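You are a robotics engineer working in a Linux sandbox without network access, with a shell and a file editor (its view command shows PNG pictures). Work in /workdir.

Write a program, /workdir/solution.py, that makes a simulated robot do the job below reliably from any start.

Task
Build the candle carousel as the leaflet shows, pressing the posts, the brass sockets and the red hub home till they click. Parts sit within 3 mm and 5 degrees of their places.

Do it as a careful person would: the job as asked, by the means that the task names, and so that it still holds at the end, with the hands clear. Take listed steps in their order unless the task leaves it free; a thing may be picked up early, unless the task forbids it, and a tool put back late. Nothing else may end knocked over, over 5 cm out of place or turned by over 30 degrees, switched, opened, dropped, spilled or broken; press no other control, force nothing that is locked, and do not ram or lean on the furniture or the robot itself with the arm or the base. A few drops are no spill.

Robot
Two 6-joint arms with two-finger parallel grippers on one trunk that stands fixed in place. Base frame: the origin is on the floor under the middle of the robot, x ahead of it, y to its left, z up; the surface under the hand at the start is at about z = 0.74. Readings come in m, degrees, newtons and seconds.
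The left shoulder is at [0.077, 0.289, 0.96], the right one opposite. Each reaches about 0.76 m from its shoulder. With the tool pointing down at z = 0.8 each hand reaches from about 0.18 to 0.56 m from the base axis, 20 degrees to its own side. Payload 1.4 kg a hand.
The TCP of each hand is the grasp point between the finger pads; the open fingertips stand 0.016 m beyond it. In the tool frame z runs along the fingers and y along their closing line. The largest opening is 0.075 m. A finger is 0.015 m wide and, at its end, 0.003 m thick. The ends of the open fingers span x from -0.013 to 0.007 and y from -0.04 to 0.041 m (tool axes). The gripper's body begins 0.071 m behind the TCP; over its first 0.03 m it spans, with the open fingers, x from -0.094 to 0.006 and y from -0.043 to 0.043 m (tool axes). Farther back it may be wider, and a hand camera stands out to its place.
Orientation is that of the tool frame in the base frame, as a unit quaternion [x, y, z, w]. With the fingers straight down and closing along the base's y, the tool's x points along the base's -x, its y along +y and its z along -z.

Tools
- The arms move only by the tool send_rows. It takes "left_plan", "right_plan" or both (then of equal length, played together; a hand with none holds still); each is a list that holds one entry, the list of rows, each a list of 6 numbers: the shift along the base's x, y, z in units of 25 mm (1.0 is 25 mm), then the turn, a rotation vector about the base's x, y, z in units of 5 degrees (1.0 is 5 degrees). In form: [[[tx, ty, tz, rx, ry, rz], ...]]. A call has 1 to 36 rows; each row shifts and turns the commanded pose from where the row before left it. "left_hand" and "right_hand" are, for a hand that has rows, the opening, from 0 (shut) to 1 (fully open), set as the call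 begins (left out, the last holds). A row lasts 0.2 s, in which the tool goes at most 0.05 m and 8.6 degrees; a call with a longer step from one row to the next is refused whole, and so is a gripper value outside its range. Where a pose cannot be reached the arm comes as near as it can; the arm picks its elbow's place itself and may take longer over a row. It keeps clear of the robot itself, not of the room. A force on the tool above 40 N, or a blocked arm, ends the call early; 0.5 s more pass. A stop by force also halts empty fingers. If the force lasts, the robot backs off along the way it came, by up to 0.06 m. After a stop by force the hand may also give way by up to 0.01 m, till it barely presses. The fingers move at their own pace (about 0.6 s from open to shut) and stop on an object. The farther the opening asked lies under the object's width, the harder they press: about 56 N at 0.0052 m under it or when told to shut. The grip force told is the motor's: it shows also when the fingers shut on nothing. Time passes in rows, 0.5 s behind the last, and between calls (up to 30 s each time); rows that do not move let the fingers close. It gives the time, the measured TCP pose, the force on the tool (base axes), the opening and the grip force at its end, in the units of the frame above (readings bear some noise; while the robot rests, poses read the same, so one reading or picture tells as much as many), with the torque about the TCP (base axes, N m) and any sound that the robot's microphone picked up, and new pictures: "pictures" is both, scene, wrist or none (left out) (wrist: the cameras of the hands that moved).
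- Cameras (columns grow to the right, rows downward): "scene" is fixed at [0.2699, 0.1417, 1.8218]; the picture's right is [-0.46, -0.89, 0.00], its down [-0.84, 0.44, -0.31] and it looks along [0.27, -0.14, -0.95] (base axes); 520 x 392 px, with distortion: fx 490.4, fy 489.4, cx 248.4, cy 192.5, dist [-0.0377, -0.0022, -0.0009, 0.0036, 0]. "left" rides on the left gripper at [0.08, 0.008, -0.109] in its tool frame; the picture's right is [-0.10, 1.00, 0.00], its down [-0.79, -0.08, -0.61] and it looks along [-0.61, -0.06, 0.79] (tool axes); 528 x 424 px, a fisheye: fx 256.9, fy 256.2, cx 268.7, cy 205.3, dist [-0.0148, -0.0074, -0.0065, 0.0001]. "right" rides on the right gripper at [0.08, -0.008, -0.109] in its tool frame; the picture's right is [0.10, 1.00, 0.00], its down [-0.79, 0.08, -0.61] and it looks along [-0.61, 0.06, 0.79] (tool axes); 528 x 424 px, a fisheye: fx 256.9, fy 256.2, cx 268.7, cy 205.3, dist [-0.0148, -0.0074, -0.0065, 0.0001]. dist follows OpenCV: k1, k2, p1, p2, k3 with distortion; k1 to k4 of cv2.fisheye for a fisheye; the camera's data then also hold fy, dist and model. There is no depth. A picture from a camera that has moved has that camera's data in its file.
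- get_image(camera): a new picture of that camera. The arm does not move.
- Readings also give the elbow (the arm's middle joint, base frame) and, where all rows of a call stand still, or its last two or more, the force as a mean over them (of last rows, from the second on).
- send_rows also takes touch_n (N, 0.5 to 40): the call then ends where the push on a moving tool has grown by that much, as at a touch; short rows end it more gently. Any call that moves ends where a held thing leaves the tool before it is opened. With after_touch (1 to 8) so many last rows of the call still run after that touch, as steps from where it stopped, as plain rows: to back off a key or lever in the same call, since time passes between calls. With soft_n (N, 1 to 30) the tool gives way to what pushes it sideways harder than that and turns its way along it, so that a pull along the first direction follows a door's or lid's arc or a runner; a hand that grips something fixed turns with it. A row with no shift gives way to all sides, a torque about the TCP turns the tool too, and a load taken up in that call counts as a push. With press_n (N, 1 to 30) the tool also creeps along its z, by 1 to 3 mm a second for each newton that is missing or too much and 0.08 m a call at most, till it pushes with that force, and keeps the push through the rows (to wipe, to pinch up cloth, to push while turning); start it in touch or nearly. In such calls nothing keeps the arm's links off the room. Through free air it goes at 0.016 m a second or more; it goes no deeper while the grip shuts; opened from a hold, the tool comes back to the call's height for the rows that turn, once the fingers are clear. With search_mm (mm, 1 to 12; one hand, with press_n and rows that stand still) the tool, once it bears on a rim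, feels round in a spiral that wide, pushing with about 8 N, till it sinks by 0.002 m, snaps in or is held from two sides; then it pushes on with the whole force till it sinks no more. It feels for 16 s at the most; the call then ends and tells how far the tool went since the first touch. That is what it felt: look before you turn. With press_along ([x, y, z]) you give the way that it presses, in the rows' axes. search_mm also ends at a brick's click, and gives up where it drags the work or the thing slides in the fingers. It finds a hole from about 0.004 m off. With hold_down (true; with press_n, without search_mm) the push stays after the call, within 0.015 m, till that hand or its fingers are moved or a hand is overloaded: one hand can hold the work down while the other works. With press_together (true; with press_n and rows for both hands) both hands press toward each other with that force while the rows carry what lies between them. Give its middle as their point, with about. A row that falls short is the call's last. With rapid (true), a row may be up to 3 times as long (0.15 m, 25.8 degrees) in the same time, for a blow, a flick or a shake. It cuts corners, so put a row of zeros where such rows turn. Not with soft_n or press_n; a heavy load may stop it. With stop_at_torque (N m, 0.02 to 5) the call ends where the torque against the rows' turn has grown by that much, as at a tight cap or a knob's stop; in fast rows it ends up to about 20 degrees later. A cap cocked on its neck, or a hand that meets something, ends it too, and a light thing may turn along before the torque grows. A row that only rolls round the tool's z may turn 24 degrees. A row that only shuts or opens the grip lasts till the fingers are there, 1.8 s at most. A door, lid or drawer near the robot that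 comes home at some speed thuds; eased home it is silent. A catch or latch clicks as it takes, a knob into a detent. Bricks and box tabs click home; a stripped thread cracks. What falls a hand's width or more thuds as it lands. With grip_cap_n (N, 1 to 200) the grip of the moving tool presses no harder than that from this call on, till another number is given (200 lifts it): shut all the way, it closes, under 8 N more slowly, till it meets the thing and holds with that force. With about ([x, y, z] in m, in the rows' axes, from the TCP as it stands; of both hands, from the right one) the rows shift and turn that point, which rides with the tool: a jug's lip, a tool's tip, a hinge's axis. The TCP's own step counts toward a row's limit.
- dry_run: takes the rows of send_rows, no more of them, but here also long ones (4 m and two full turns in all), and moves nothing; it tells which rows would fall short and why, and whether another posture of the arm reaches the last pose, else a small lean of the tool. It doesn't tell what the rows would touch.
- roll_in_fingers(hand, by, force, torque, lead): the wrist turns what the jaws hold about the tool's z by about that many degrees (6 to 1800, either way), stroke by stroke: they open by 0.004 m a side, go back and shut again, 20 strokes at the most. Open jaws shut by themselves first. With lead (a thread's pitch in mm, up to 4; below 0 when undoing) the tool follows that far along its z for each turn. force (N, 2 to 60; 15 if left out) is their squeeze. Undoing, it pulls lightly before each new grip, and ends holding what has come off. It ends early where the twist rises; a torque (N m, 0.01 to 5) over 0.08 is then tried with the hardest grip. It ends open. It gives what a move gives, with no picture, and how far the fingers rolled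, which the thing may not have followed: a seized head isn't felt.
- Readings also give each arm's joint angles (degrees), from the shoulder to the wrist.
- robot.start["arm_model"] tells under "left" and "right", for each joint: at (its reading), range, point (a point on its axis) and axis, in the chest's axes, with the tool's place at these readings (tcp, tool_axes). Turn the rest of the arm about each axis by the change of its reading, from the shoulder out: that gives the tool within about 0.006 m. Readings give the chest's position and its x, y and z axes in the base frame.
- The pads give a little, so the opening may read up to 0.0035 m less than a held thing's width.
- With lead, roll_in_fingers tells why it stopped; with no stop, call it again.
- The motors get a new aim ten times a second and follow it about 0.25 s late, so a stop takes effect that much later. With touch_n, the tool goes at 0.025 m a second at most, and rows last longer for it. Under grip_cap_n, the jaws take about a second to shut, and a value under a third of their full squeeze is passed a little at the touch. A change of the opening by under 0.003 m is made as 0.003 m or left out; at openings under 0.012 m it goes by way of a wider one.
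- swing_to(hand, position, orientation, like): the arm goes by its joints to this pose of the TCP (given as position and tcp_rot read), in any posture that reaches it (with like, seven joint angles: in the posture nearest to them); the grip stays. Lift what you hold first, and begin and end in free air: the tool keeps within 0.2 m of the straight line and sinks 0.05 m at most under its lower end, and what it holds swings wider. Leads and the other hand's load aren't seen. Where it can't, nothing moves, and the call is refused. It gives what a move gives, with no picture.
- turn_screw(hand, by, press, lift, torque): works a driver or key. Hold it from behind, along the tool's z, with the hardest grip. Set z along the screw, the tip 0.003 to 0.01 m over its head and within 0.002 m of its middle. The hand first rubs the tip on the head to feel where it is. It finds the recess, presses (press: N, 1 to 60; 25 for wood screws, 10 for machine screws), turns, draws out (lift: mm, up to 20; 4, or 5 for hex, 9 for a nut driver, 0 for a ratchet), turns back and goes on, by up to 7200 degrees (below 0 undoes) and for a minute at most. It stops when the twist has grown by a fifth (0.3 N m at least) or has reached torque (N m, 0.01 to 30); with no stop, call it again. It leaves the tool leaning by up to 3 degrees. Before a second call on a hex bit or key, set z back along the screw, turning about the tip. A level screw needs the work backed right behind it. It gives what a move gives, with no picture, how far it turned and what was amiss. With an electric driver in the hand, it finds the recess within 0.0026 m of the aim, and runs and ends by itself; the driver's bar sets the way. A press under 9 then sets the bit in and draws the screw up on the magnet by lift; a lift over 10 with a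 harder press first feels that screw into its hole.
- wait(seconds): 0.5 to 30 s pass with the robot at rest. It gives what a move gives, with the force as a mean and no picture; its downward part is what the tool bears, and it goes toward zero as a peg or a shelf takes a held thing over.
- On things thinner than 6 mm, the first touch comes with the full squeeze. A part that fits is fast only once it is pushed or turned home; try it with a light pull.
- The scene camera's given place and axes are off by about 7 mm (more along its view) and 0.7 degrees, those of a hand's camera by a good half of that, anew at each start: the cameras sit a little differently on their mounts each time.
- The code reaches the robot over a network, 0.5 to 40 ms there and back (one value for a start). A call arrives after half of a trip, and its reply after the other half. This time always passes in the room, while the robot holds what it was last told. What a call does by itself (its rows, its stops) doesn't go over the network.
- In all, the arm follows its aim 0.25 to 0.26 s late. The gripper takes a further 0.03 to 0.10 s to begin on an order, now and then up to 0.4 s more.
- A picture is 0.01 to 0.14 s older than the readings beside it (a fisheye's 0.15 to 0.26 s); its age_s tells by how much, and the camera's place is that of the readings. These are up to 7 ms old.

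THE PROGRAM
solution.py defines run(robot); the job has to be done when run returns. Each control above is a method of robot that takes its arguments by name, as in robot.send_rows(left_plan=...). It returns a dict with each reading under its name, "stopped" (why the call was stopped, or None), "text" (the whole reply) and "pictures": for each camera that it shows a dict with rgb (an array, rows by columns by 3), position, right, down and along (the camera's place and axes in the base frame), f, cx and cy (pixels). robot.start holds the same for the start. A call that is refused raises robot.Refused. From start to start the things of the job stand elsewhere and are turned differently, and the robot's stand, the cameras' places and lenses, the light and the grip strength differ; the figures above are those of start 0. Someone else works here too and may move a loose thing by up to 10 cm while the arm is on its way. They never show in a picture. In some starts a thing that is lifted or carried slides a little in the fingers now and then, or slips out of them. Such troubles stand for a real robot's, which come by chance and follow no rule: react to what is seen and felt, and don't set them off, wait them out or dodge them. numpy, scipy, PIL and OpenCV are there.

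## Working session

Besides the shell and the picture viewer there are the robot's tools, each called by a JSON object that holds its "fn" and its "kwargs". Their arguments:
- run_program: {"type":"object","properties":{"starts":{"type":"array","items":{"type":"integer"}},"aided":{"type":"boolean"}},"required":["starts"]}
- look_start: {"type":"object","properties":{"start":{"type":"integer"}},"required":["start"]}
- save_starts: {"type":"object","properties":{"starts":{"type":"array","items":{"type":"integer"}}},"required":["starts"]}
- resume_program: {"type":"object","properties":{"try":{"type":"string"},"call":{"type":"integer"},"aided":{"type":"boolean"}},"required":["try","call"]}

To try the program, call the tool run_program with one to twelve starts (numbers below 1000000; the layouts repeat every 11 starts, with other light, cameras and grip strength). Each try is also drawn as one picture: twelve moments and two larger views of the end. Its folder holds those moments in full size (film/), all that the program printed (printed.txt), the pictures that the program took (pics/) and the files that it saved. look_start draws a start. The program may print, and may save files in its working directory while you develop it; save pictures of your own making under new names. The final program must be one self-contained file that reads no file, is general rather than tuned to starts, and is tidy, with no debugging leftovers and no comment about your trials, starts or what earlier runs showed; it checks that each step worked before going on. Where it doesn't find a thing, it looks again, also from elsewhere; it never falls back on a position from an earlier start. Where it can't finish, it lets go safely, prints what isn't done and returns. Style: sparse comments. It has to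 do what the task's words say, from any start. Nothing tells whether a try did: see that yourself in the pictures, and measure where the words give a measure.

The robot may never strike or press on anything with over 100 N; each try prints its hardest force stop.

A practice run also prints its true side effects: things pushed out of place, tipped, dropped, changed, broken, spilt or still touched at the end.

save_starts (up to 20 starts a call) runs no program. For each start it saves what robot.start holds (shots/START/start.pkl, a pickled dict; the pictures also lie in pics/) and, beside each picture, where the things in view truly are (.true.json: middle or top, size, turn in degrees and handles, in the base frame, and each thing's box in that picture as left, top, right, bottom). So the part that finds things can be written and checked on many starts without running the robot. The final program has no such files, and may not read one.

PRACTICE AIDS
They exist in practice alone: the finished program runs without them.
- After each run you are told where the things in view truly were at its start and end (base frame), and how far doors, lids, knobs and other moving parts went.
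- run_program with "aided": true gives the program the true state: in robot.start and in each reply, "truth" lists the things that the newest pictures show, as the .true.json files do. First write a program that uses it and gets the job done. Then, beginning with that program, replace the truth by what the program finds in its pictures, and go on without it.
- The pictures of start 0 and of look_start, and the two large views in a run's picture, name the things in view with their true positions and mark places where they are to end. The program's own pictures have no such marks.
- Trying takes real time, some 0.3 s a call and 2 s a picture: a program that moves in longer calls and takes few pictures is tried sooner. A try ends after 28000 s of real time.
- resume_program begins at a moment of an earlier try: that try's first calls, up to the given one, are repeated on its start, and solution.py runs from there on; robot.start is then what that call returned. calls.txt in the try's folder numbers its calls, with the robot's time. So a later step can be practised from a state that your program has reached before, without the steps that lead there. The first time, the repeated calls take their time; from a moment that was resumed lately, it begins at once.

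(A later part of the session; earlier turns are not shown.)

```bash
cd /workdir; cat src/70_job.py
```

```text
# ---------------------------------------------------------------- taking and fitting

BEST_PLACE = np.array([0.46, -0.01])
# Once these stick in their holes they are not drawn out again, as they would lift the turntable along.
LIFTS_ROTOR = ('hub', 'vane')
SPIN_AT = {'tree': np.array([0, 0, 17.5]) * MM, 'vane': np.array([14, 0, 15]) * MM}


def grips_for(kind, pitches=range(24, 62, 2), rolls=(0,), backs=(0,)):
    """Tool poses in a part's frame: as the fingers come, once they have squared the part, and how each is liked."""
    best, options = 28 if kind.press else 38, []
    for (i, at), pitch, roll, back in product(enumerate(kind.grips), pitches, rolls if kind.turns else (0,), backs):
        tool, square = tool_turn(0.0, pitch * DEG) @ pose(-PAD - UP * (kind.back + back * MM)), 90 * round(roll / 90)
        dislike = 0.06 * min(abs(pitch - best), 40) + 0.5 * i + 0.2 * back + 0.04 * abs(roll - square)
        options.append((*(place(*at) @ pose(turn=(r * DEG, 0, 0)) @ tool for r in (roll, square)), -dislike * MM))
    return [np.array(column) for column in zip(*options)]


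def lying_grips(kind):
    return grips_for(kind, range(24, 74, 4), (0, -15, 15, -30, 30), (0, 2.5, 5))


def trailed(T, handle, shift):
    """Where the base ends when a point of it is drawn along: it swings in behind that point like a trailer."""
    for _ in range(10):
        at, lever = apply(T, handle), T[:3, :3] @ handle * [1, 1, 0]
        T = pose(at + shift / 10, 0.08 * np.cross(lever, shift) / (lever @ lever + 0.075 ** 2)) @ shifted(T, -at)
    return T


class Fitter(Bench):
    """The handling of one part."""

    def __init__(self, robot):
        super().__init__(robot)
        self.pressed, self.drawn_to, self.refusals = set(), None, 0

    # -------------------------------------------------------- planning

    def rate(self, arm, part, at, grips, rise, fitting=False, press=False, span=60):
        """For each grip, the best of the part's equal turns at a pose: its merit and the part's pose."""
        kind = KINDS[part.kind]
        bearing = heading(at[:3, 3] - arm.chain.points[0]) - heading(at[:3, 0])
        turns = np.array(kind.turns or np.arange(-span, span + 1, 10))
        spots = at @ pose(turn=np.outer(turns * DEG + (0 if kind.turns else bearing), UP))
        tools = (spots[None] @ grips[:, None]).reshape(-1, 4, 4)
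        merit, k = np.full(len(tools), -1.0), np.flatnonzero(tools[:, 2, 2] < -0.2)
        if len(k):
            (q, reach), (high, high_reach) = arm.posture(tools[k]), arm.posture(backed(tools[k], rise))
            commands = q - arm.error(q)
            reach = np.min([reach, high_reach, (arm.leeway(commands) / (2 * MM) + 1) * DEG], 0)
            ease = -0.003 * np.abs(q[:, 4] - np.pi / 2) - 0.008 * ramp(high[:, 2], 60 * DEG, 20 * DEG)
            if fitting:
                # A stretched arm cannot be moved finely.
                reach = np.minimum(reach, q[:, 2] - (22 if part.kind == 'vane' else 37) * DEG)
                ease -= 0.014 * (part.kind == 'vane') * ramp((high - arm.error(high))[:, 2], 46 * DEG, 35 * DEG)
            if press:
                # The command of a hard push lies far beyond the tool.
                reach = np.minimum(reach, 72 * DEG - q[:, 3])
                ease -= 0.4 * np.maximum(0.012 - arm.leeway(commands + arm.give(arm.chain.jacobian(q), -28 * UP)), 0)
            ease -= 0.005 * ramp(reach, 12 * DEG, 3 * DEG)
            k, q, high, ease = (a[reach > 3 * DEG] for a in (k, q, high, ease))
        if len(k):
            with left_out(part, self.fence):
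                gaps = [arm.room(q + (high - q) * t, kind.opening, cap=0.016) for t in (0, 0.5, 1)]
            merit[k] = ease + np.min(gaps, 0) + 0.3 * np.mean(gaps, 0)
        merit = merit.reshape(len(grips), -1)
        points = apply(inverse(grips), np.vstack([s.balls[:, :3] for s in part.solids]))
        own = np.min([s.distance(points).min(1) for s in arm.solids], 0)
        return np.minimum(merit.max(1), own + 0.005), spots[merit.argmax(1)]

    def plan(self, arm, part, goal, press=False):
        """The grip, in the part's frame, that leaves most room where the part is and at its goal; and that room."""
        kind, lying = KINDS[part.kind], part.pose()[2, 2] < 0.97
        (grips, held, liking), span = (lying_grips(kind), 180) if lying else (grips_for(kind), 60)
        taking, spots = self.rate(arm, part, part.pose(), grips, 0.03, span=span)
        fitting, k = np.full(len(grips), -1.0), (taking >= -5 * MM) & (overhang(part, held) < (0 if press else 1))
        k[taking.argmax()] |= not k.any()
        fitting[k] = self.rate(arm, part, goal, held[k], kind.depth + 0.015, True, press)[0]
        taking = np.minimum(taking, 4 * MM if lying else 1)
        i = (np.minimum(taking, fitting) + 0.2 * (taking + fitting) + liking).argmax()
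        note('plan', part.kind, i, taking[i] * 1000, fitting[i] * 1000)
        return inverse(part.pose()) @ spots[i] @ grips[i], min(taking[i], fitting[i])

    def firm(self, part):
        return overhang(part, inverse(part.local())) < 2.5 * MM

    def aim(self, arm, part, host, seat):
        """The seat, turned to suit the grip that the hand has; None if no turn suits it."""
        kind, grip = KINDS[part.kind], inverse(part.local())
        ahead = place(yaw=0 if kind.turns else -heading(-grip[:3, 0]) / DEG)
        press = kind.press and host.rides_on(self.base)
        merit, spots = self.rate(arm, part, host.pose() @ seat, (ahead @ grip)[None], kind.depth + 0.015, True, press)
        note('aim', merit * 1000, grip[2, 0])
        # The camera has to see the part from the side.
        if merit[0] > -6 * MM and grip[2, 0] < -0.1 and (self.firm(part) or not press):
            return inverse(host.pose()) @ spots[0] @ ahead

    def way_in(self, arm, poses):
        """Postures for these tool poses, led by the roomy one from which a straight line goes to the first."""
        q, reach = arm.posture(np.array(poses))
        if reach.min() < -2 * DEG:
            raise Trouble(f'the {arm.side} arm cannot reach that far')
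        return np.vstack([arm.way_out(q[0], arm.room), q])

    # -------------------------------------------------------- taking

    def grasp(self, arm, part, grip):
        kind, home = KINDS[part.kind], self.root(part)
        fallen = home is part and not self.stands(part)

        def above(height):
            return backed(part.pose() @ grip, height)

        arm.withdraw()
        arm.set_width(kind.opening)
        self.go(arm, self.way_in(arm, [above(0.022), above(0)]))
        self.look(arm.side, part)
        seen = self.shares.get(part, 0.4)
        arm.line(above(0.022))
        self.look(arm.side, part)
        if max(seen, self.shares.get(part, 0.5)) < (0.45 if fallen else 0.3):
            self.lose(part)
            raise Trouble(f'the {part.kind} is not in its place')
        arm.settle(above(0.02), PAD, np.array([1, 1, 0.2, 0.05, 0.05, 0.05]), 2 * MM)
        arm.line(above(0.001), 0.03)
        for height in (0, 1.5 * MM, 3 * MM):
            self.look(arm.side, part)
            arm.settle(above(height), PAD, np.array([1, 1, 0.7, 0.04, 0.04, 0.04]), 1 * MM)
            note('grip miss', arm.miss(above(0), PAD) * U)
            held = inverse(arm.pose()) @ part.pose()
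            arm.set_width(0)
            note('width', arm.width)
            if abs(arm.width + MM - kind.width) < (3 * MM if home is not part else 0.5 * kind.width + 2 * MM):
                break
            arm.set_width(kind.opening)
            home.loosen(spread(2, 0, 0, 1))
            if fallen:
                self.lose(part)
            if fallen or height > 2 * MM:
                raise Trouble(f'the {part.kind} was not gripped')
        # The pads centre the part and square it to themselves.
        spot = min((np.array(at[:3]) * MM for at in kind.grips), key=lambda at: norm(at - apply(grip, PAD)))
        across = np.round(0.72 * grip[:3, 1]) if kind.turns else held[1, :3] * [1, 1, 0]
        square = pose(turn=np.cross(held[:3, :3] @ unit(across), [0, 1, 0])) @ held
        part.put(arm, shifted(square, apply(held, spot) * [1, 0, 1] - apply(square, spot)),
                 spread(0, 0, 0, 3 * (part.kind in HOLE_PERIOD)))
        self.slide(part)
        self.refusals = 0
        if home is not part:
            home.loosen(spread(2, 0, 0, 1))

    def draw_vane(self, arm, part, seat):
        """Eases a vane's peg out of the rack. A drooping vane jams there, so its blade is raised first."""
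        rack, start, peg = self.things['rack'], arm.pose(), part.pose() @ place(z=-8)
        for tilt in (3, 4.5, 2, 3.5, 5.5):
            upright = peg @ pose(turn=(0, -tilt * DEG, 0)) @ inverse(peg) @ start
            arm.line(shifted(upright, UP * MM), 0.01, free=False)
            arm.line(shifted(upright, UP * 0.013), 0.015, free=False)
            saved, spot = self.world.save(), apply(inverse(rack.pose()), peg[:3, 3])
            rack.loosen(spread(3, 4, 2, 2))
            self.fit(self.shot(arm.side), rack.group())
            rise = apply(rack.pose(), spot)[2] - peg[2, 3]
            self.world.restore(saved)
            note('drawn', tilt, rise * 1000, arm.miss(upright, PAD) * U)
            if rise < 4 * MM:
                return
            arm.line(start, 0.015, free=False)
        self.release(arm, part, rack, seat)
        raise Trouble('the vane sticks in the rack')

    def take(self, arm, part, grip):
        source, seat = part.parent, part.local()
        self.grasp(arm, part, grip)
        height = arm.pose()[2, 3] + max(0.032, (KINDS[part.kind].depth + 0.01) * source.rides_on(self.base))
        if source is self.things['rack']:
            self.draw_vane(arm, part, seat)
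        arm.line(shifted(arm.pose(), UP * (height - arm.pose()[2, 3])), 0.03, free=False)
        self.look(arm.side, part)
        note('in hand', self.world.x[part.k] * U, self.shares.get(part))

    # -------------------------------------------------------- fitting

    def jostle(self, host, amount=1.0):
        """Allows for the host's having been touched."""
        self.root(host).loosen(spread(1, 0, 0, 0.5) * amount)
        if host.rides_on(self.turntable):
            self.turntable.loosen(spread(0.2, 0, 0.4, 3) * amount)

    def release(self, arm, part, host, seat):
        kind = KINDS[part.kind]
        part.put(host, seat, spread(0.5, 3, 2, 4 if part.kind in HOLE_PERIOD or kind.turns else 0))
        arm.set_width(kind.opening)
        self.jostle(host, 2)
        arm.line(shifted(arm.pose(), UP * 0.032), 0.04)

    def insert(self, arm, part, host, seat, entered=False):
        """Brings a held part to its seat and lets go of it there, or a little short of it if it binds."""
        kind, watched = KINDS[part.kind], False
        weights, press = np.array([1, 1, 0, 0.015, 0.015, kind.lever]), kind.press and host.rides_on(self.base)

        def goal(height):
            return shifted(host.pose() @ seat, UP * height) @ inverse(part.local())

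        def tip():
            return apply(part.local(), UP * kind.tip)

        def miss(height):
            return arm.miss(goal(height), tip())

        def look(both):
            self.world.focus = apply(host.pose() @ seat, UP * (kind.tip + kind.depth + 0.005))
            self.look(arm.side, host, part)
            seen = self.shares.get(part, 0)
            if both and watched:
                if part.parent is arm:
                    self.slide(part, 0.4)
                self.glance(arm.other.side, host, part)
            return max(seen, self.shares.get(part, 0))

        def hover(gate, height):
            back = arm.fall(tip())[:3] * [1, 1, 0] * min(height, 8 * MM)
            arm.line(shifted(goal(gate + height), -back), 0.03, free=miss(gate)[2] < -2 * MM)

        def line_up(gate, bias):
            for i in range(5):
                look(both=i % 2 == 0)
                off = miss(gate - 0.7 * MM)
                aside = norm((off + arm.fall(tip()) * off[2] + np.r_[bias, 0, 0, 0]) * weights)
                note('hover', off * U, aside * 1000)
                if aside > 5 * MM or norm(off[3:5]) > 2.5 * DEG or not 1.5 * MM < -off[2] < 10 * MM:
                    hover(gate, 13 * MM)
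                    hover(gate, 5 * MM)
                    continue
                arm.settle(shifted(goal(gate - 0.7 * MM), bias), tip(), weights, 0.45 * MM, falling=True)
                if aside < 1.1 * MM:
                    break
            off = miss(gate)
            return -0.012 < off[2] < 0 and norm((off + arm.fall(tip()) * off[2])[:2]) < 3.5 * MM

        def over_hole():
            return norm(miss(0)[:2]) < 8 * MM

        def push(force):
            """A part that the hand holds askew binds in its hole, so the push leans toward the hole's axis."""
            aside = miss(0)[:3] * [1, 1, 0]
            if over_hole() and not arm.clicked:
                arm.push(tip(), 0.2 * force * ramp(norm(aside), 0.7 * MM, 3.5 * MM) * unit(aside) - force * UP)

        def enter(gate):
            note('aligned', (miss(gate) + arm.fall(tip()) * (miss(gate)[2] - 0.7 * MM)) * U, miss(gate)[2] * 1000)
            arm.dip(tip(), (4.5 if gate == kind.gates[-1] else 9) * MM - miss(gate)[2])
            note('dip', miss(gate) * U)
            if miss(gate)[2] < 3 * MM and self.firm(part):
                arm.wiggle(tip())
                note('wiggle', miss(gate) * U)
            for force in (19, 27) if press else (8,):
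                if (1 if force > 20 else 0) * MM < miss(gate)[2] < 3.5 * MM and self.firm(part):
                    push(force)
                    note('pushed', miss(gate) * U)
            self.jostle(host)
            return arm.clicked or miss(gate)[2] > 3.5 * MM and over_hole()

        def pass_gate(gate):
            for attempt in range(7):
                hover(gate, 5 * MM)
                bias = np.array(polar((0.5 + 0.15 * attempt) * (attempt > 1), 137 * attempt, 0)[:3]) * MM
                if line_up(gate, bias) and enter(gate):
                    return
                self.slide(part, 0.4)
                arm.line(shifted(arm.pose(), UP * max(miss(gate)[2] + 0.012, 0)), 0.03, free=False)
                if press and not self.firm(part):
                    break
            raise Trouble(f'the {part.kind} does not go in')

        def bring_home():
            if not arm.clicked and not (press and part.kind == 'socket'):
                arm.line(goal(-1.5 * MM), 0.015, free=False)
            note('down', miss(0) * U)
            for force in (19, 25, 30, 35) if press else ():
                push(force)
            for _ in range(2):
                if not press and miss(0)[2] < -1 * MM:
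                    arm.wiggle(tip())
            note('seated', miss(0) * U, self.world.x[part.k] * U)
            allowed = 3.5 * MM if part.kind == 'vane' else kind.gates[-1] - 3 * MM if press else 0.6 * kind.gates[-1]
            if -miss(0)[2] > allowed or not over_hole():
                raise Trouble(f'the {part.kind} does not go home')

        if not entered:
            above = kind.depth + 0.015
            way = self.way_in(arm, [goal(height) for height in (above, 0, max(above, 0.032), above - 0.01)])
            mouth = apply(host.pose() @ seat, UP * (kind.tip + kind.depth))
            marks = mouth + np.array([(0, 0, 2), (0, 0, 6), (12, 0, 8), (-12, 0, 8), (0, 12, 8), (0, -12, 8)]) * MM
            watched = self.watch(arm.other, marks, part, way)
            self.go(arm, way)
            self.slide(part, 0.5)
            look(both=False)
            if norm(miss(above)[:3]) > 0.02:
                arm.line(goal(above))
                look(both=False)
        arm.clicked = False
        try:
            for gate in () if entered else kind.gates:
                pass_gate(gate)
            # A part that has slid to the fingertips would be squeezed out by a push; it is gripped anew in its hole.
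            if self.firm(part) or not press:
                bring_home()
        except Trouble:
            stuck = part.kind in LIFTS_ROTOR and over_hole() and miss(kind.depth)[2] > 6 * MM
            if not (stuck or press and arm.clicked):
                self.refusals += 1
                raise
        short = 0 if arm.clicked else max(-miss(0)[2], 0)
        if press and arm.clicked or entered and self.firm(part) and short < 2 * MM:
            self.pressed.add(part)
        self.release(arm, part, host, shifted(seat, UP * short / 2))
        seen = look(both=True)
        note('placed', part.kind, self.world.x[part.k] * U, seen, part.pose()[:3, 3] * 1000)
        if seen < 0.35 and not (press and arm.clicked):
            self.lose(part)

    def press_again(self, arm, part, host, holes):
        """Takes a new grip on a part that stands in its hole without being home, and presses it."""
        seat = min((place(*hole) for hole in holes), key=lambda seat: norm((seat - part.local())[:3, 3]))
        self.grasp(arm, part, self.plan(arm, part, host.pose() @ seat, KINDS[part.kind].press)[0])
        yaw = heading((inverse(host.pose()) @ part.pose())[:3, 0])
        self.insert(arm, part, host, pose(seat[:3, 3], UP * yaw), entered=True)

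    def sits(self, part, host, holes):
        """Whether a part is seen to sit in one of these places, and was pressed home if it has to be."""
        if not part.known or part.parent is not host:
            return False
        if KINDS[part.kind].press or part in self.pressed:
            return part in self.pressed
        # The cameras tell the height of a part's middle better than that of its end.
        T, middle = part.local(), part.corners().mean(0)
        at = np.r_[T[:2, 3], (apply(T, middle) - middle)[2]]
        return any(norm(at - np.array(hole[:3]) * MM) < 3.2 * MM for hole in holes) and T[2, 2] > np.cos(5 * DEG)

    def vacant(self, host, seats, part):
        taken = [b.local()[:3, 3] for b in host.group() if b.parent is host and b is not part]
        return [seat for seat in seats
                if all(norm(t[:2] - seat[:2, 3]) > 8 * MM or abs(t[2] - seat[2, 3]) > 0.02 for t in taken)]

    def gaps(self, points, apart_from):
        """How far each point is from all that stands on the table."""
        bodies = [b for b in self.world.bodies if b.present() and b.rides_on(self.table) and not b.rides_on(apart_from)]
        return np.min([s.distance(apply(inverse(b.pose()), points)) for b in bodies for s in b.solids if s.hides], 0)

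    # -------------------------------------------------------- turning the work to the hands

    def draw_base(self):
        """Slides the base, by its pin or by a part pressed into it, to where both arms reach all of it well."""
        if self.drawn_to is None or norm(self.base.pose()[:3, 3] - self.drawn_to) > 0.03:
            for _ in range(3):
                plan = self.plan_drag(self.arms['right'])
                if plan is None:
                    break
                self.drag(self.arms['right'], *plan)
            self.drawn_to = self.base.pose()[:3, 3]

    def plan_drag(self, arm):
        """The handle, the grip on it and the shift that do most good; None if none does much."""
        base, start = self.base, self.base.pose()

        def gap(middles):
            return self.gaps(middles + UP * 0.01, base) - base.solids[0].radius

        offsets = np.stack(np.meshgrid(*[np.linspace(-0.08, 0.08, 33)] * 2), -1).reshape(-1, 2)
        shifts = np.c_[BEST_PLACE + offsets - start[:2, 3], np.zeros(len(offsets))]
        gaps = gap(start[:3, 3] + np.linspace(0, 1, 9)[:, None, None] * shifts)
        least = min(gaps[0, 0] - MM, 0.012)
        cost = norm(offsets * [1.5, 1], axis=1) + 2 * np.maximum(0.04 - gaps[-1], 0) + (gaps.min(0) < least)
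        wanted, options = shifts[cost.argmin()] * (cost.min() < 1), []

        def fault(T):
            return norm((T - start)[:3, 3] - wanted) + 0.15 * max(abs(wrap(heading(T[:3, 0]))) - 10 * DEG, 0)

        handles = [b for b in self.pressed if b.parent is base] if self.turntable.parent is base else [self.pin]
        for handle, shift in product(handles, (wanted, wanted / 2)):
            end = trailed(start, handle.local()[:3, 3], shift)
            if fault(start) - fault(end) > 0.02 and gap(end[None, :3, 3])[0] > least:
                grips = grips_for(KINDS[handle.kind])[0]
                merit, spots = self.rate(arm, handle, handle.pose(), grips, 0.03)
                q, reach = arm.posture(shifted(spots @ grips, shift))
                with supposed(base, self.table, self.level(end)), left_out(handle, self.fence):
                    merit = np.where(reach > 3 * DEG, np.minimum(merit, arm.room(q, KINDS[handle.kind].opening)), -1)
                note('draw', shift * 1000, handle.kind, merit.max() * 1000, fault(start), fault(end))
                if merit.max() > 0:
                    grip = inverse(handle.pose()) @ (spots @ grips)[merit.argmax()]
                    options.append((fault(end) - 3 * min(merit.max(), 6 * MM), (handle, grip, shift)))
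        return min(options, key=lambda option: option[0])[1] if options else None

    def drag(self, arm, handle, grip, shift):
        base, seat = self.base, handle.local()
        self.grasp(arm, handle, grip)
        start, held_at, goal = base.pose(), handle.pose()[:3, 3], shifted(arm.pose(), shift)
        try:
            for force in (2, 7, 12):
                if arm.miss(goal, PAD)[:3] @ unit(shift) > 0.012:
                    arm.line(goal, 0.03, free=False, force=force * unit(shift))
            arm.send(np.linspace(arm.command, arm.idle(arm.q), 4)[1:])
        finally:
            end = trailed(start, seat[:3, 3], (handle.pose()[:3, 3] - held_at) * [1, 1, 0])
            base.put(self.table, self.level(end), spread(4, 0.2, 0.1, 6), seat)
            handle.put(base, seat, spread(0.2, 0.2, 0.3, 0))
        arm.set_width(KINDS[handle.kind].opening)
        arm.line(shifted(arm.pose(), UP * 0.032), 0.04)
        self.look(arm.side, base)
        note('base now', self.world.x[base.k] * U, base.pose()[:3, 3] * 1000, heading(base.pose()[:3, 0]) / DEG)

    def spin(self, arm, host, turn, ideal):
        """Turns the turntable by up to `turn`, with the open fingers either side of a tree or a vane."""
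        rotor, handles = self.turntable, [b for b in host.group() if b.parent is host and b.known and b.kind in SPIN_AT]
        if not handles:
            return False
        kind, point = KINDS[handles[0].kind], SPIN_AT[handles[0].kind]
        opening = kind.width + (0.009 if host is rotor else 0.016)

        def tools(angle, k):
            spots = np.array([apply(h.pose(), point) for h in handles]) - host.pose()[:3, 3]
            yaw = ideal + np.pi * (host is rotor) + share[k] * (wrap(heading(spots[which[k]].T) - ideal) + angle)
            pads = host.pose()[:3, 3] + apply(pose(turn=UP * angle), spots[which[k]])
            return shifted(tool_turn(yaw, pitch[k]), pads) @ pose(-PAD)

        radius = norm(apply(handles[0].local(), point)[:2])
        lag = np.sign(turn) * (0.7 * (opening - kind.width) + 2 * MM) / radius
        options = np.meshgrid(range(len(handles)), np.arange(40, 62, 5) * DEG, (0.3, 0.5, 0.7))
        which, pitch, share = (a.ravel() for a in options)
        alive, least, nominal, reached = np.arange(len(which)), np.ones(len(which)), rotor.nominal, 0
        for angle in np.linspace(0, turn + lag, int(abs(turn + lag) / (6 * DEG)) + 2):
            q, reach = arm.posture(np.concatenate([tools(angle, alive), shifted(tools(angle, alive), UP * 0.025)]))
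            rotor.nominal = nominal @ pose(turn=UP * angle)
            with left_out(self.fence):
                gaps = np.where(reach > 4 * DEG, arm.room(q, opening, cap=0.01), -1).reshape(2, -1).min(0)
            rotor.nominal = nominal
            if gaps.max() < 2 * MM:
                break
            least[alive] = np.minimum(least[alive], gaps)
            alive, reached = alive[gaps >= 2 * MM], angle
        note('spin', turn / DEG, reached / DEG, lag / DEG, least[alive].max() * 1000)
        if abs(reached) < abs(lag) + 12 * DEG:
            return False
        k = alive[[(least[alive] + 0.002 * share[alive]).argmax()]]
        self.park(arm.other)
        arm.withdraw()
        arm.set_width(opening)
        self.go(arm, self.way_in(arm, [shifted(tools(0, k)[0], UP * 0.025)]))
        self.look(arm.side, host)
        arm.line(shifted(tools(0, k)[0], UP * 0.025))
        self.look(arm.side, host)
        arm.settle(shifted(tools(0, k)[0], UP * 0.025), PAD, np.array([1, 1, 0.2, 0.05, 0.05, 0.05]), 1.5 * MM)
        arm.line(tools(0, k)[0], 0.03)
        arm.glide(np.concatenate([tools(reached * t, k) for t in eased(abs(reached) / (25 * DEG))]))
        arm.line(tools(reached - 0.7 * lag, k)[0], 0.02)
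        rotor.put(rotor.parent, rotor.local() @ pose(turn=UP * (reached - lag)), spread(0.3, 0.3, 0.5, 7))
        self.jostle(host)
        arm.line(shifted(arm.pose(), UP * 0.028), 0.04)
        self.look(arm.side, host)
        note('spun', self.world.x[rotor.k] * U)
        return True

    def present(self, arm, part, host, holes):
        """Turns one of the empty holes to where the arm reaches it well, and gives its seat."""
        if len(holes) == 1:
            return place(*holes[0])
        if host is self.turntable:
            ideal, slack, limit = heading(self.base.pose()[:3, 0]) + 175 * DEG, 35 * DEG, 60 * DEG
        else:
            ideal, slack, limit = heading(host.pose()[:3, 3] - arm.chain.points[0]) - 8 * DEG, 15 * DEG, 40 * DEG
        seats = self.vacant(host, [place(*hole) for hole in holes], part)
        for spins_left in range(3 * (part.parent is not arm), -1, -1):
            turns = np.array([wrap(ideal - heading(host.pose()[:3, :3] @ (s[:3, 3] * [1, 1, 0]))) for s in seats])
            i = (np.abs(turns) - 0.3 * turns * (np.abs(turns) > limit)).argmin()
            note('present', turns / DEG)
            if abs(turns[i]) < slack or not spins_left or not self.spin(arm, host, turns[i], ideal):
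                return seats[i]
```

```bash
cd /workdir; cat src/80_run.py
```

```text
# ---------------------------------------------------------------- the job

def resting(part, down):
    """The pose in which a part lies over the origin with this direction of its own pointing down."""
    down = unit(np.array(down, float))
    T = pose(turn=unit(np.cross(down, -UP) + [0, 1e-6, 0]) * np.arccos(-down[2]))
    corners = apply(T, part.corners())
    return shifted(T, -np.r_[(corners.min(0) + corners.max(0))[:2] / 2, corners[:, 2].min()])


class Job(Fitter):
    """The leaflet's steps, and what to do when one of them goes wrong."""

    def __init__(self, robot):
        super().__init__(robot)
        self.fitted = set()

    def steps(self):
        """Each part, what it goes on, and the places open to it."""
        stock, base = self.stock, self.base
        return [*[(part, base, [hole]) for part, hole in zip(stock['post'], POST_HOLES)],
                (self.turntable, base, [(0, 0, 26.6)]),
                *[(part, self.turntable, TREE_HOLES) for part in stock['tree']],
                (self.things['bar'], base, [(0, 0, 152.6)]),
                *[(part, base, [hole]) for part, hole in zip(stock['socket'], SOCKET_HOLES)],
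                *[(part, socket, [(0, 0, 5.4)]) for part, socket in zip(stock['candle'], stock['socket'])],
                (self.hub, self.turntable, [(0, 0, 153.5)]),
                *[(part, self.hub, VANE_HOLES) for part in stock['vane']]]

    def free_slots(self, part):
        """The empty places for such a part in the tray or the rack, the nearest first."""
        holder, seats = self.slots.get(part.kind, (self.table, []))
        seats = sorted(self.vacant(holder, seats, part), key=lambda s: norm((holder.pose() @ s - part.pose())[:3, 3]))
        return [(holder, seat) for seat in seats]

    def load(self, arm):
        return next((b for b in self.world.bodies if b.parent is arm and b.kind in KINDS), None)

    # -------------------------------------------------------- finding a fallen part

    def guesses(self, part, shots, middle, radius):
        """Poses on the table in which the pictures suggest that a part lies, the likeliest first."""
        region, found = middle[[0, 0, 1, 1]] + radius * np.array([-1, 1, -1, 1]), []
        for down in KINDS[part.kind].rests:
            T = resting(part, down)
            step = np.clip(0.25 / np.abs(apply(T, part.corners())[:, :2]).max(), 4, 15)
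            yaws = np.arange(0, 360, step) if abs(T[2, 2]) < 0.99 or KINDS[part.kind].turns else [0]
            found += [guess for shot in shots for guess in shot.candidates(part, T, region, yaws)]
        return [T for _, T in sorted(found, key=lambda guess: -guess[0])]

    def weigh(self, part, shots, least):
        """Fits a part to the pictures, one after the other. Tells how much they speak for it."""
        results = []
        for shot in sorted(shots, key=lambda shot: norm((shot.camera.pose() - part.pose())[:3, 3])):
            part.loosen(spread(0.7, 0.7, 0, 0))
            results += shot.match([part])
        shares, counts = np.transpose(results)
        note('guess', part.parent.kind, part.pose()[:3, 3] * 1000, part.pose()[:3, 2], shares, counts)
        middle = apply(part.pose(), part.corners().mean(0)[None])
        apart = part.parent is not self.table or self.gaps(middle, part)[0] > 0
        return (shares - least) @ np.sqrt(counts) - 0.3 if apart else -np.inf

    def discover(self, part, shots, seats, poses, least):
        """Tries these seats and these poses on the table against the pictures, and keeps the best if it is good."""
        saved, centre, tried = self.world.save(), part.corners().mean(0), []
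        for parent, nominal in seats + [(self.table, inverse(self.table.pose()) @ T) for T in poses[:40]]:
            about = pose(centre, -Rotation.from_matrix(nominal[:3, :3]).as_rotvec())
            doubt = (spread(5, 2.5, 9, 14), about) if parent is self.table else (spread(0.5, 3, 2, 3), None)
            part.put(parent, nominal, *doubt)
            tried.append((self.weigh(part, shots, least), parent is not self.table, self.world.save()))
            self.world.restore(saved)
        best = 0, saved
        for _, seated, state in sorted(tried, key=lambda t: -t[0] - 9 * t[1])[:len(seats) + 8]:
            self.world.restore(state)
            if part.kind in HOLE_PERIOD and part.pose()[2, 2] > 0.99:
                turn = max((shot.best_turn(part, HOLE_PERIOD[part.kind]) for shot in shots), key=lambda t: t[1])[0]
                part.put(part.parent, part.local() @ place(yaw=turn), spread(1, 1, 1, 4))
            doubt = spread(1, 1, 3, 3) * (not seated), pose(centre)
            part.loosen(*doubt)
            merit = self.weigh(part, shots, least - 0.06 * seated)
            if merit > best[0]:
                part.loosen(*doubt)
                best = merit, self.world.save()
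        self.world.restore(best[1])
        note('discovered', part.known, best[0], part.parent.kind, part.pose()[:3, 3] * 1000, part.pose()[:3, 2])
        return part.known

    def seek(self, part, host, holes):
        """Looks for a lost part, first from where the hands are, and checks each lead closely from three sides."""
        seats = self.free_slots(part) + [(host, s) for s in self.vacant(host, [place(*hole) for hole in holes], part)]
        last, centre, dismissed = ground(self.world, part.pose()[None, :3, 3])[0], part.corners().mean(0), []
        offsets = [None, (0, 0), (0.08, 0.1), (0.08, -0.1), (-0.08, -0.1), (-0.08, 0.1), (0, 0.24), (0, -0.24)]
        for i, offset in enumerate(offsets):
            for arm in self.arms.values() if i > 1 else ():
                self.park(arm)
            shots = self.peer_at(last + [*offset, 0], part, wide=True) if offset else [*map(self.scan, self.arms)]
            shots.append(self.scan('scene'))
            poses = [T for T in self.guesses(part, shots, last, 0.25 + 0.03 * i)
                     if all(norm(apply(T, centre) - lead) > 0.025 for lead in dismissed)]
            if self.discover(part, shots, seats, poses, 0.45):
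                lead, shots, first = apply(part.pose(), centre), [], part.pose()
                self.lose(part)
                for _ in range(3):
                    shots += self.peer_at(lead, part, shots)
                near = [(b, seat) for b, seat in seats if norm(apply(b.pose() @ seat, centre) - lead) < 0.04]
                poses = [first] + self.guesses(part, shots[:1], lead, 0.035)
                if shots and self.discover(part, shots, near, poses, 0.52):
                    return
                dismissed.append(lead)
        raise Lost(f'the {part.kind} cannot be found')

    # -------------------------------------------------------- laying a part down

    def clear_spot(self, arm, part):
        """A free place on the table that both this arm and the part's own arm reach."""
        points = np.array([(x, y, TABLE) for x in np.arange(0.32, 0.6, 0.02) for y in np.arange(-0.42, 0.43, 0.02)])
        spans = [(points - a.chain.points[0]).T for a in (arm, self.arms[KINDS[part.kind].side])]
        strain = [abs(np.hypot(*s[:2]) - 0.38) + 0.4 * np.maximum(abs(heading(s)) - 35 * DEG, 0) for s in spans]
        wanted = 0.06 + np.ptp(part.corners(), axis=0).max() / 2
        return points[(np.minimum(self.gaps(points + UP * 0.01, part), wanted) - 0.3 * np.max(strain, 0)).argmax()]

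    def rests_at(self, part, spot):
        return np.array([pose(spot, UP * yaw * DEG) @ resting(part, down)
                         for down in KINDS[part.kind].rests for yaw in range(0, 360, 30)])

    def layings(self, arm, part, grip, rests, count):
        """Postures that set a part down in or near one of these rests, and how far each is off; the least first."""
        off = np.linspace(0, 1, count) ** 2 * 130 * DEG
        T, middle = rests[RANDOM.integers(len(rests), size=count)], part.corners().mean(0)
        if not KINDS[part.kind].turns:
            T = T @ pose(turn=np.outer(RANDOM.uniform(-np.pi, np.pi, count), UP))
        T = T @ pose(middle, unit(RANDOM.standard_normal((count, 3))) * off[:, None]) @ pose(-middle)
        hand = np.vstack([arm.corners(), *[f.corners() + (0, s * (KINDS[part.kind].width / 2 + 4 * MM), 0)
                                           for f, s in zip(arm.fingers, (-1, 1))]])
        lowest, hand_lowest = apply(T, part.corners())[..., 2].min(1), apply(T @ grip, hand)[..., 2].min(1) + MM
        tools = shifted(T @ grip, np.outer(TABLE - np.minimum(lowest, hand_lowest), UP))
        k = (tools[:, 2, 2] < -0.3) & (lowest - hand_lowest < 0.012 + 0.006 * off)
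        if not k.any():
            return np.zeros((0, 6)), off[k]
        q, reach = arm.posture(tools[k])
        free = (reach > 8 * DEG) & (arm.leeway(q) > 0.012)
        return q[free], off[k][free]

    def lay(self, arm, part, rests):
        opening = arm.width + 0.01
        q = self.layings(arm, part, inverse(part.local()), rests, 3000)[0][:200]
        with left_out(part):
            q = q[arm.room(q, opening, floor=0) > 6 * MM] if len(q) else q
        if not len(q):
            raise Trouble(f'there is no room to lay the {part.kind} down')
        goal = arm.chain.forward(q[0])[0]
        self.go(arm, self.way_in(arm, [shifted(goal, UP * 0.035), goal]))
        arm.line(shifted(goal, UP * 0.015))
        arm.line(goal, 0.02, free=False)
        self.lose(part)
        arm.set_width(opening)
        arm.line(shifted(arm.pose(), UP * 0.02 - arm.pose()[:3, 2] * 0.03), 0.04)
        arm.line(shifted(arm.pose(), UP * 0.03))

    def put_down(self, arm, part):
        """Returns a held part to the tray or the rack, or else to the table."""
        for holder, seat in self.free_slots(part) if self.refusals < 4 else ():
            seat = self.aim(arm, part, holder, seat)
            if seat is not None:
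                return self.insert(arm, part, holder, seat)
        self.lay(arm, part, self.rests_at(part, self.clear_spot(arm, part))[:12])

    def turn_over(self, part, goals):
        """Picks a fallen part up any way it can be had, and lays it so that it can be gripped for one of the goals."""
        kind = KINDS[part.kind]
        own, grips, held = self.arms[kind.side], *lying_grips(kind)[:2]
        grips = grips[np.max([self.rate(own, part, T, held, kind.depth + 0.015, True)[0] for T in goals], 0) > 2 * MM]
        coming, held, liking = grips_for(kind, range(-180, 180, 15), range(-180, 180, 15), (0, 4))
        for arm in (own, own.other) if len(grips) else ():
            merit, spots = self.rate(arm, part, part.pose(), coming, 0.03, span=180)
            k = np.argsort(-np.minimum(merit, 4 * MM) - liking)[:60]
            k = k[merit[k] > max(min(merit.max(), 4 * MM) - 3 * MM, -3 * MM)]
            if len(k):
                rests = self.rests_at(part, self.clear_spot(arm, part))
                rooms = np.array([min(self.rate(own, part, T, grips, 0.03, span=180)[0].max(), 4 * MM) for T in rests])
                rests = rests[rooms >= rooms.max() - MM]
                off = [self.layings(arm, part, grip, rests, 400)[1].min(initial=np.pi) for grip in held[k]]
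                i = k[np.argmin(np.array(off) - 100 * (np.minimum(merit, 4 * MM) + liking)[k])]
                note('turn over', arm.side, merit[i] * 1000, len(rests), rooms.max() * 1000, min(off) / DEG)
                self.take(arm, part, inverse(part.pose()) @ spots[i] @ coming[i])
                return self.lay(arm, part, rests)
        raise Trouble(f'the {part.kind} lies where it cannot be gripped')

    # -------------------------------------------------------- one step

    def fetch(self, arm, part, goal):
        """Takes a part in a grip that suits its goal, or else brings it to where such a grip can be had."""
        press, slots = KINDS[part.kind].press, self.free_slots(part)
        grip, room = self.plan(arm, part, goal, press)
        by_way_of = None
        for holder, seat in slots:
            if room < 2 * MM:
                with supposed(part, holder, seat):
                    onward = self.plan(arm, part, goal, press)[1]
                other_grip, there = self.plan(arm, part, holder.pose() @ seat) if onward > room + 2 * MM else (None, -1)
                if min(onward, there) > room + 2 * MM:
                    grip, room, by_way_of = other_grip, min(onward, there), (holder, seat)
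        if room < -MM and part.parent is self.table:
            return self.turn_over(part, [goal] + [holder.pose() @ seat for holder, seat in slots[:1]])
        if room < -5 * MM:
            raise NoRoom(f'there is no room to fit the {part.kind}')
        self.take(arm, part, grip)
        seat = by_way_of and self.aim(arm, part, *by_way_of)
        if seat is not None:
            self.insert(arm, part, by_way_of[0], seat)

    def fit_part(self, index):
        for turn in range(7):
            part, host, holes = self.steps()[index]
            arm = self.arms[KINDS[part.kind].side]
            if not part.known:
                self.seek(part, host, holes)
            if self.sits(part, host, holes):
                return self.fitted.add(part)
            if part.parent is arm and self.refusals < 2:
                seat = self.aim(arm, part, host, self.present(arm, part, host, holes))
                if seat is not None:
                    self.insert(arm, part, host, seat)
                    continue
            if part.parent in self.arms.values():
                self.put_down(part.parent, part)
                continue
            self.draw_base()
            if part.parent is host and (part.kind in LIFTS_ROTOR or KINDS[part.kind].press and turn != 4):
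                self.press_again(arm, part, host, holes)
                continue
            seat = self.present(arm, part, host, holes)
            try:
                self.fetch(arm, part, host.pose() @ seat)
            except NoRoom:
                # Another part of the kind goes first, which frees a place to move this one to.
                queue = self.stock.get(part.kind, [part])
                at = queue.index(part)
                if at + 1 == len(queue) or queue[at + 1] in self.fitted:
                    raise
                queue.insert(at + 1 + turn, queue.pop(at))
        raise Trouble(f'the {part.kind} does not get into its place')

    def recover(self):
        """Gets the hands clear after a mishap and learns anew where everything is."""
        for arm in self.arms.values():
            arm.send(arm.idle(arm.q)[None])
            part = self.load(arm)
            if part and arm.width < 0.4 * KINDS[part.kind].width:
                self.lose(part)
            if arm.gripping and not self.load(arm):
                arm.set_width(arm.width + 0.016)
        for name in self.cameras:
            self.scan(name)
        for arm in self.arms.values():
            arm.withdraw()
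        self.survey()

    def persist(self, action, *args):
        for attempts_left in range(9, -1, -1):
            try:
                if attempts_left < 9:
                    self.recover()
                return action(*args)
            except (Trouble, ValueError, LookupError) as trouble:
                note('TROUBLE', trouble, *[f.name for f in __import__('traceback').extract_tb(trouble.__traceback__)][-3:])
                if not attempts_left or isinstance(trouble, Lost):
                    raise Trouble(trouble) from trouble

    def inspect(self):
        """Looks the carousel over from both sides and above, and forgets the loose parts that are not seen there."""
        views = []
        for arm, way in ((self.arms['left'], 1), (self.arms['right'], -1)):
            over = shifted(tool_turn(-way * 50 * DEG, 25 * DEG), self.base.pose()[:3, 3] + UP * 0.2)
            self.view(arm, [shifted(over, np.array([-0.8, way, 0]) * away) for away in (0.15, 0.18, 0.21)])
        for name in self.cameras:
            self.look(name, self.base)
            views.append(self.shares)
        for part in [p for p in self.fitted if p.kind in ('tree', 'candle', 'vane')]:
            shares = [view[part] for view in views if part in view]
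            if shares and max(shares) < min(0.16 * len(shares), 0.3):
                self.fitted.remove(part)
                self.lose(part)

    def undone(self):
        return [index for index, (part, _, _) in enumerate(self.steps()) if part not in self.fitted]

    def build(self):
        if self.missing:
            self.persist(self.park, self.arms['left'])
            self.persist(self.survey, 6)
        for _ in range(2):
            for index in self.undone():
                self.persist(self.fit_part, index)
            self.persist(self.inspect)
            if not self.undone():
                return

    def clear_away(self):
        """Lets go of whatever the hands hold and takes them out of the way."""
        for arm in self.arms.values():
            with suppress(Trouble):
                self.persist(lambda: self.load(arm) and self.put_down(arm, self.load(arm)))
            with suppress(Trouble):
                if arm.gripping:
                    arm.set_width(arm.width + 0.016)
                self.persist(self.park, arm)


def run(robot):
    job = Job(robot)
    try:
        job.build()
    except Trouble as trouble:
        print('Gave up:', trouble)
    job.clear_away()
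    undone = [job.steps()[index][0].kind for index in job.undone()]
    print('Not fitted: ' + ', '.join(undone) if undone else 'The carousel is built.')
```

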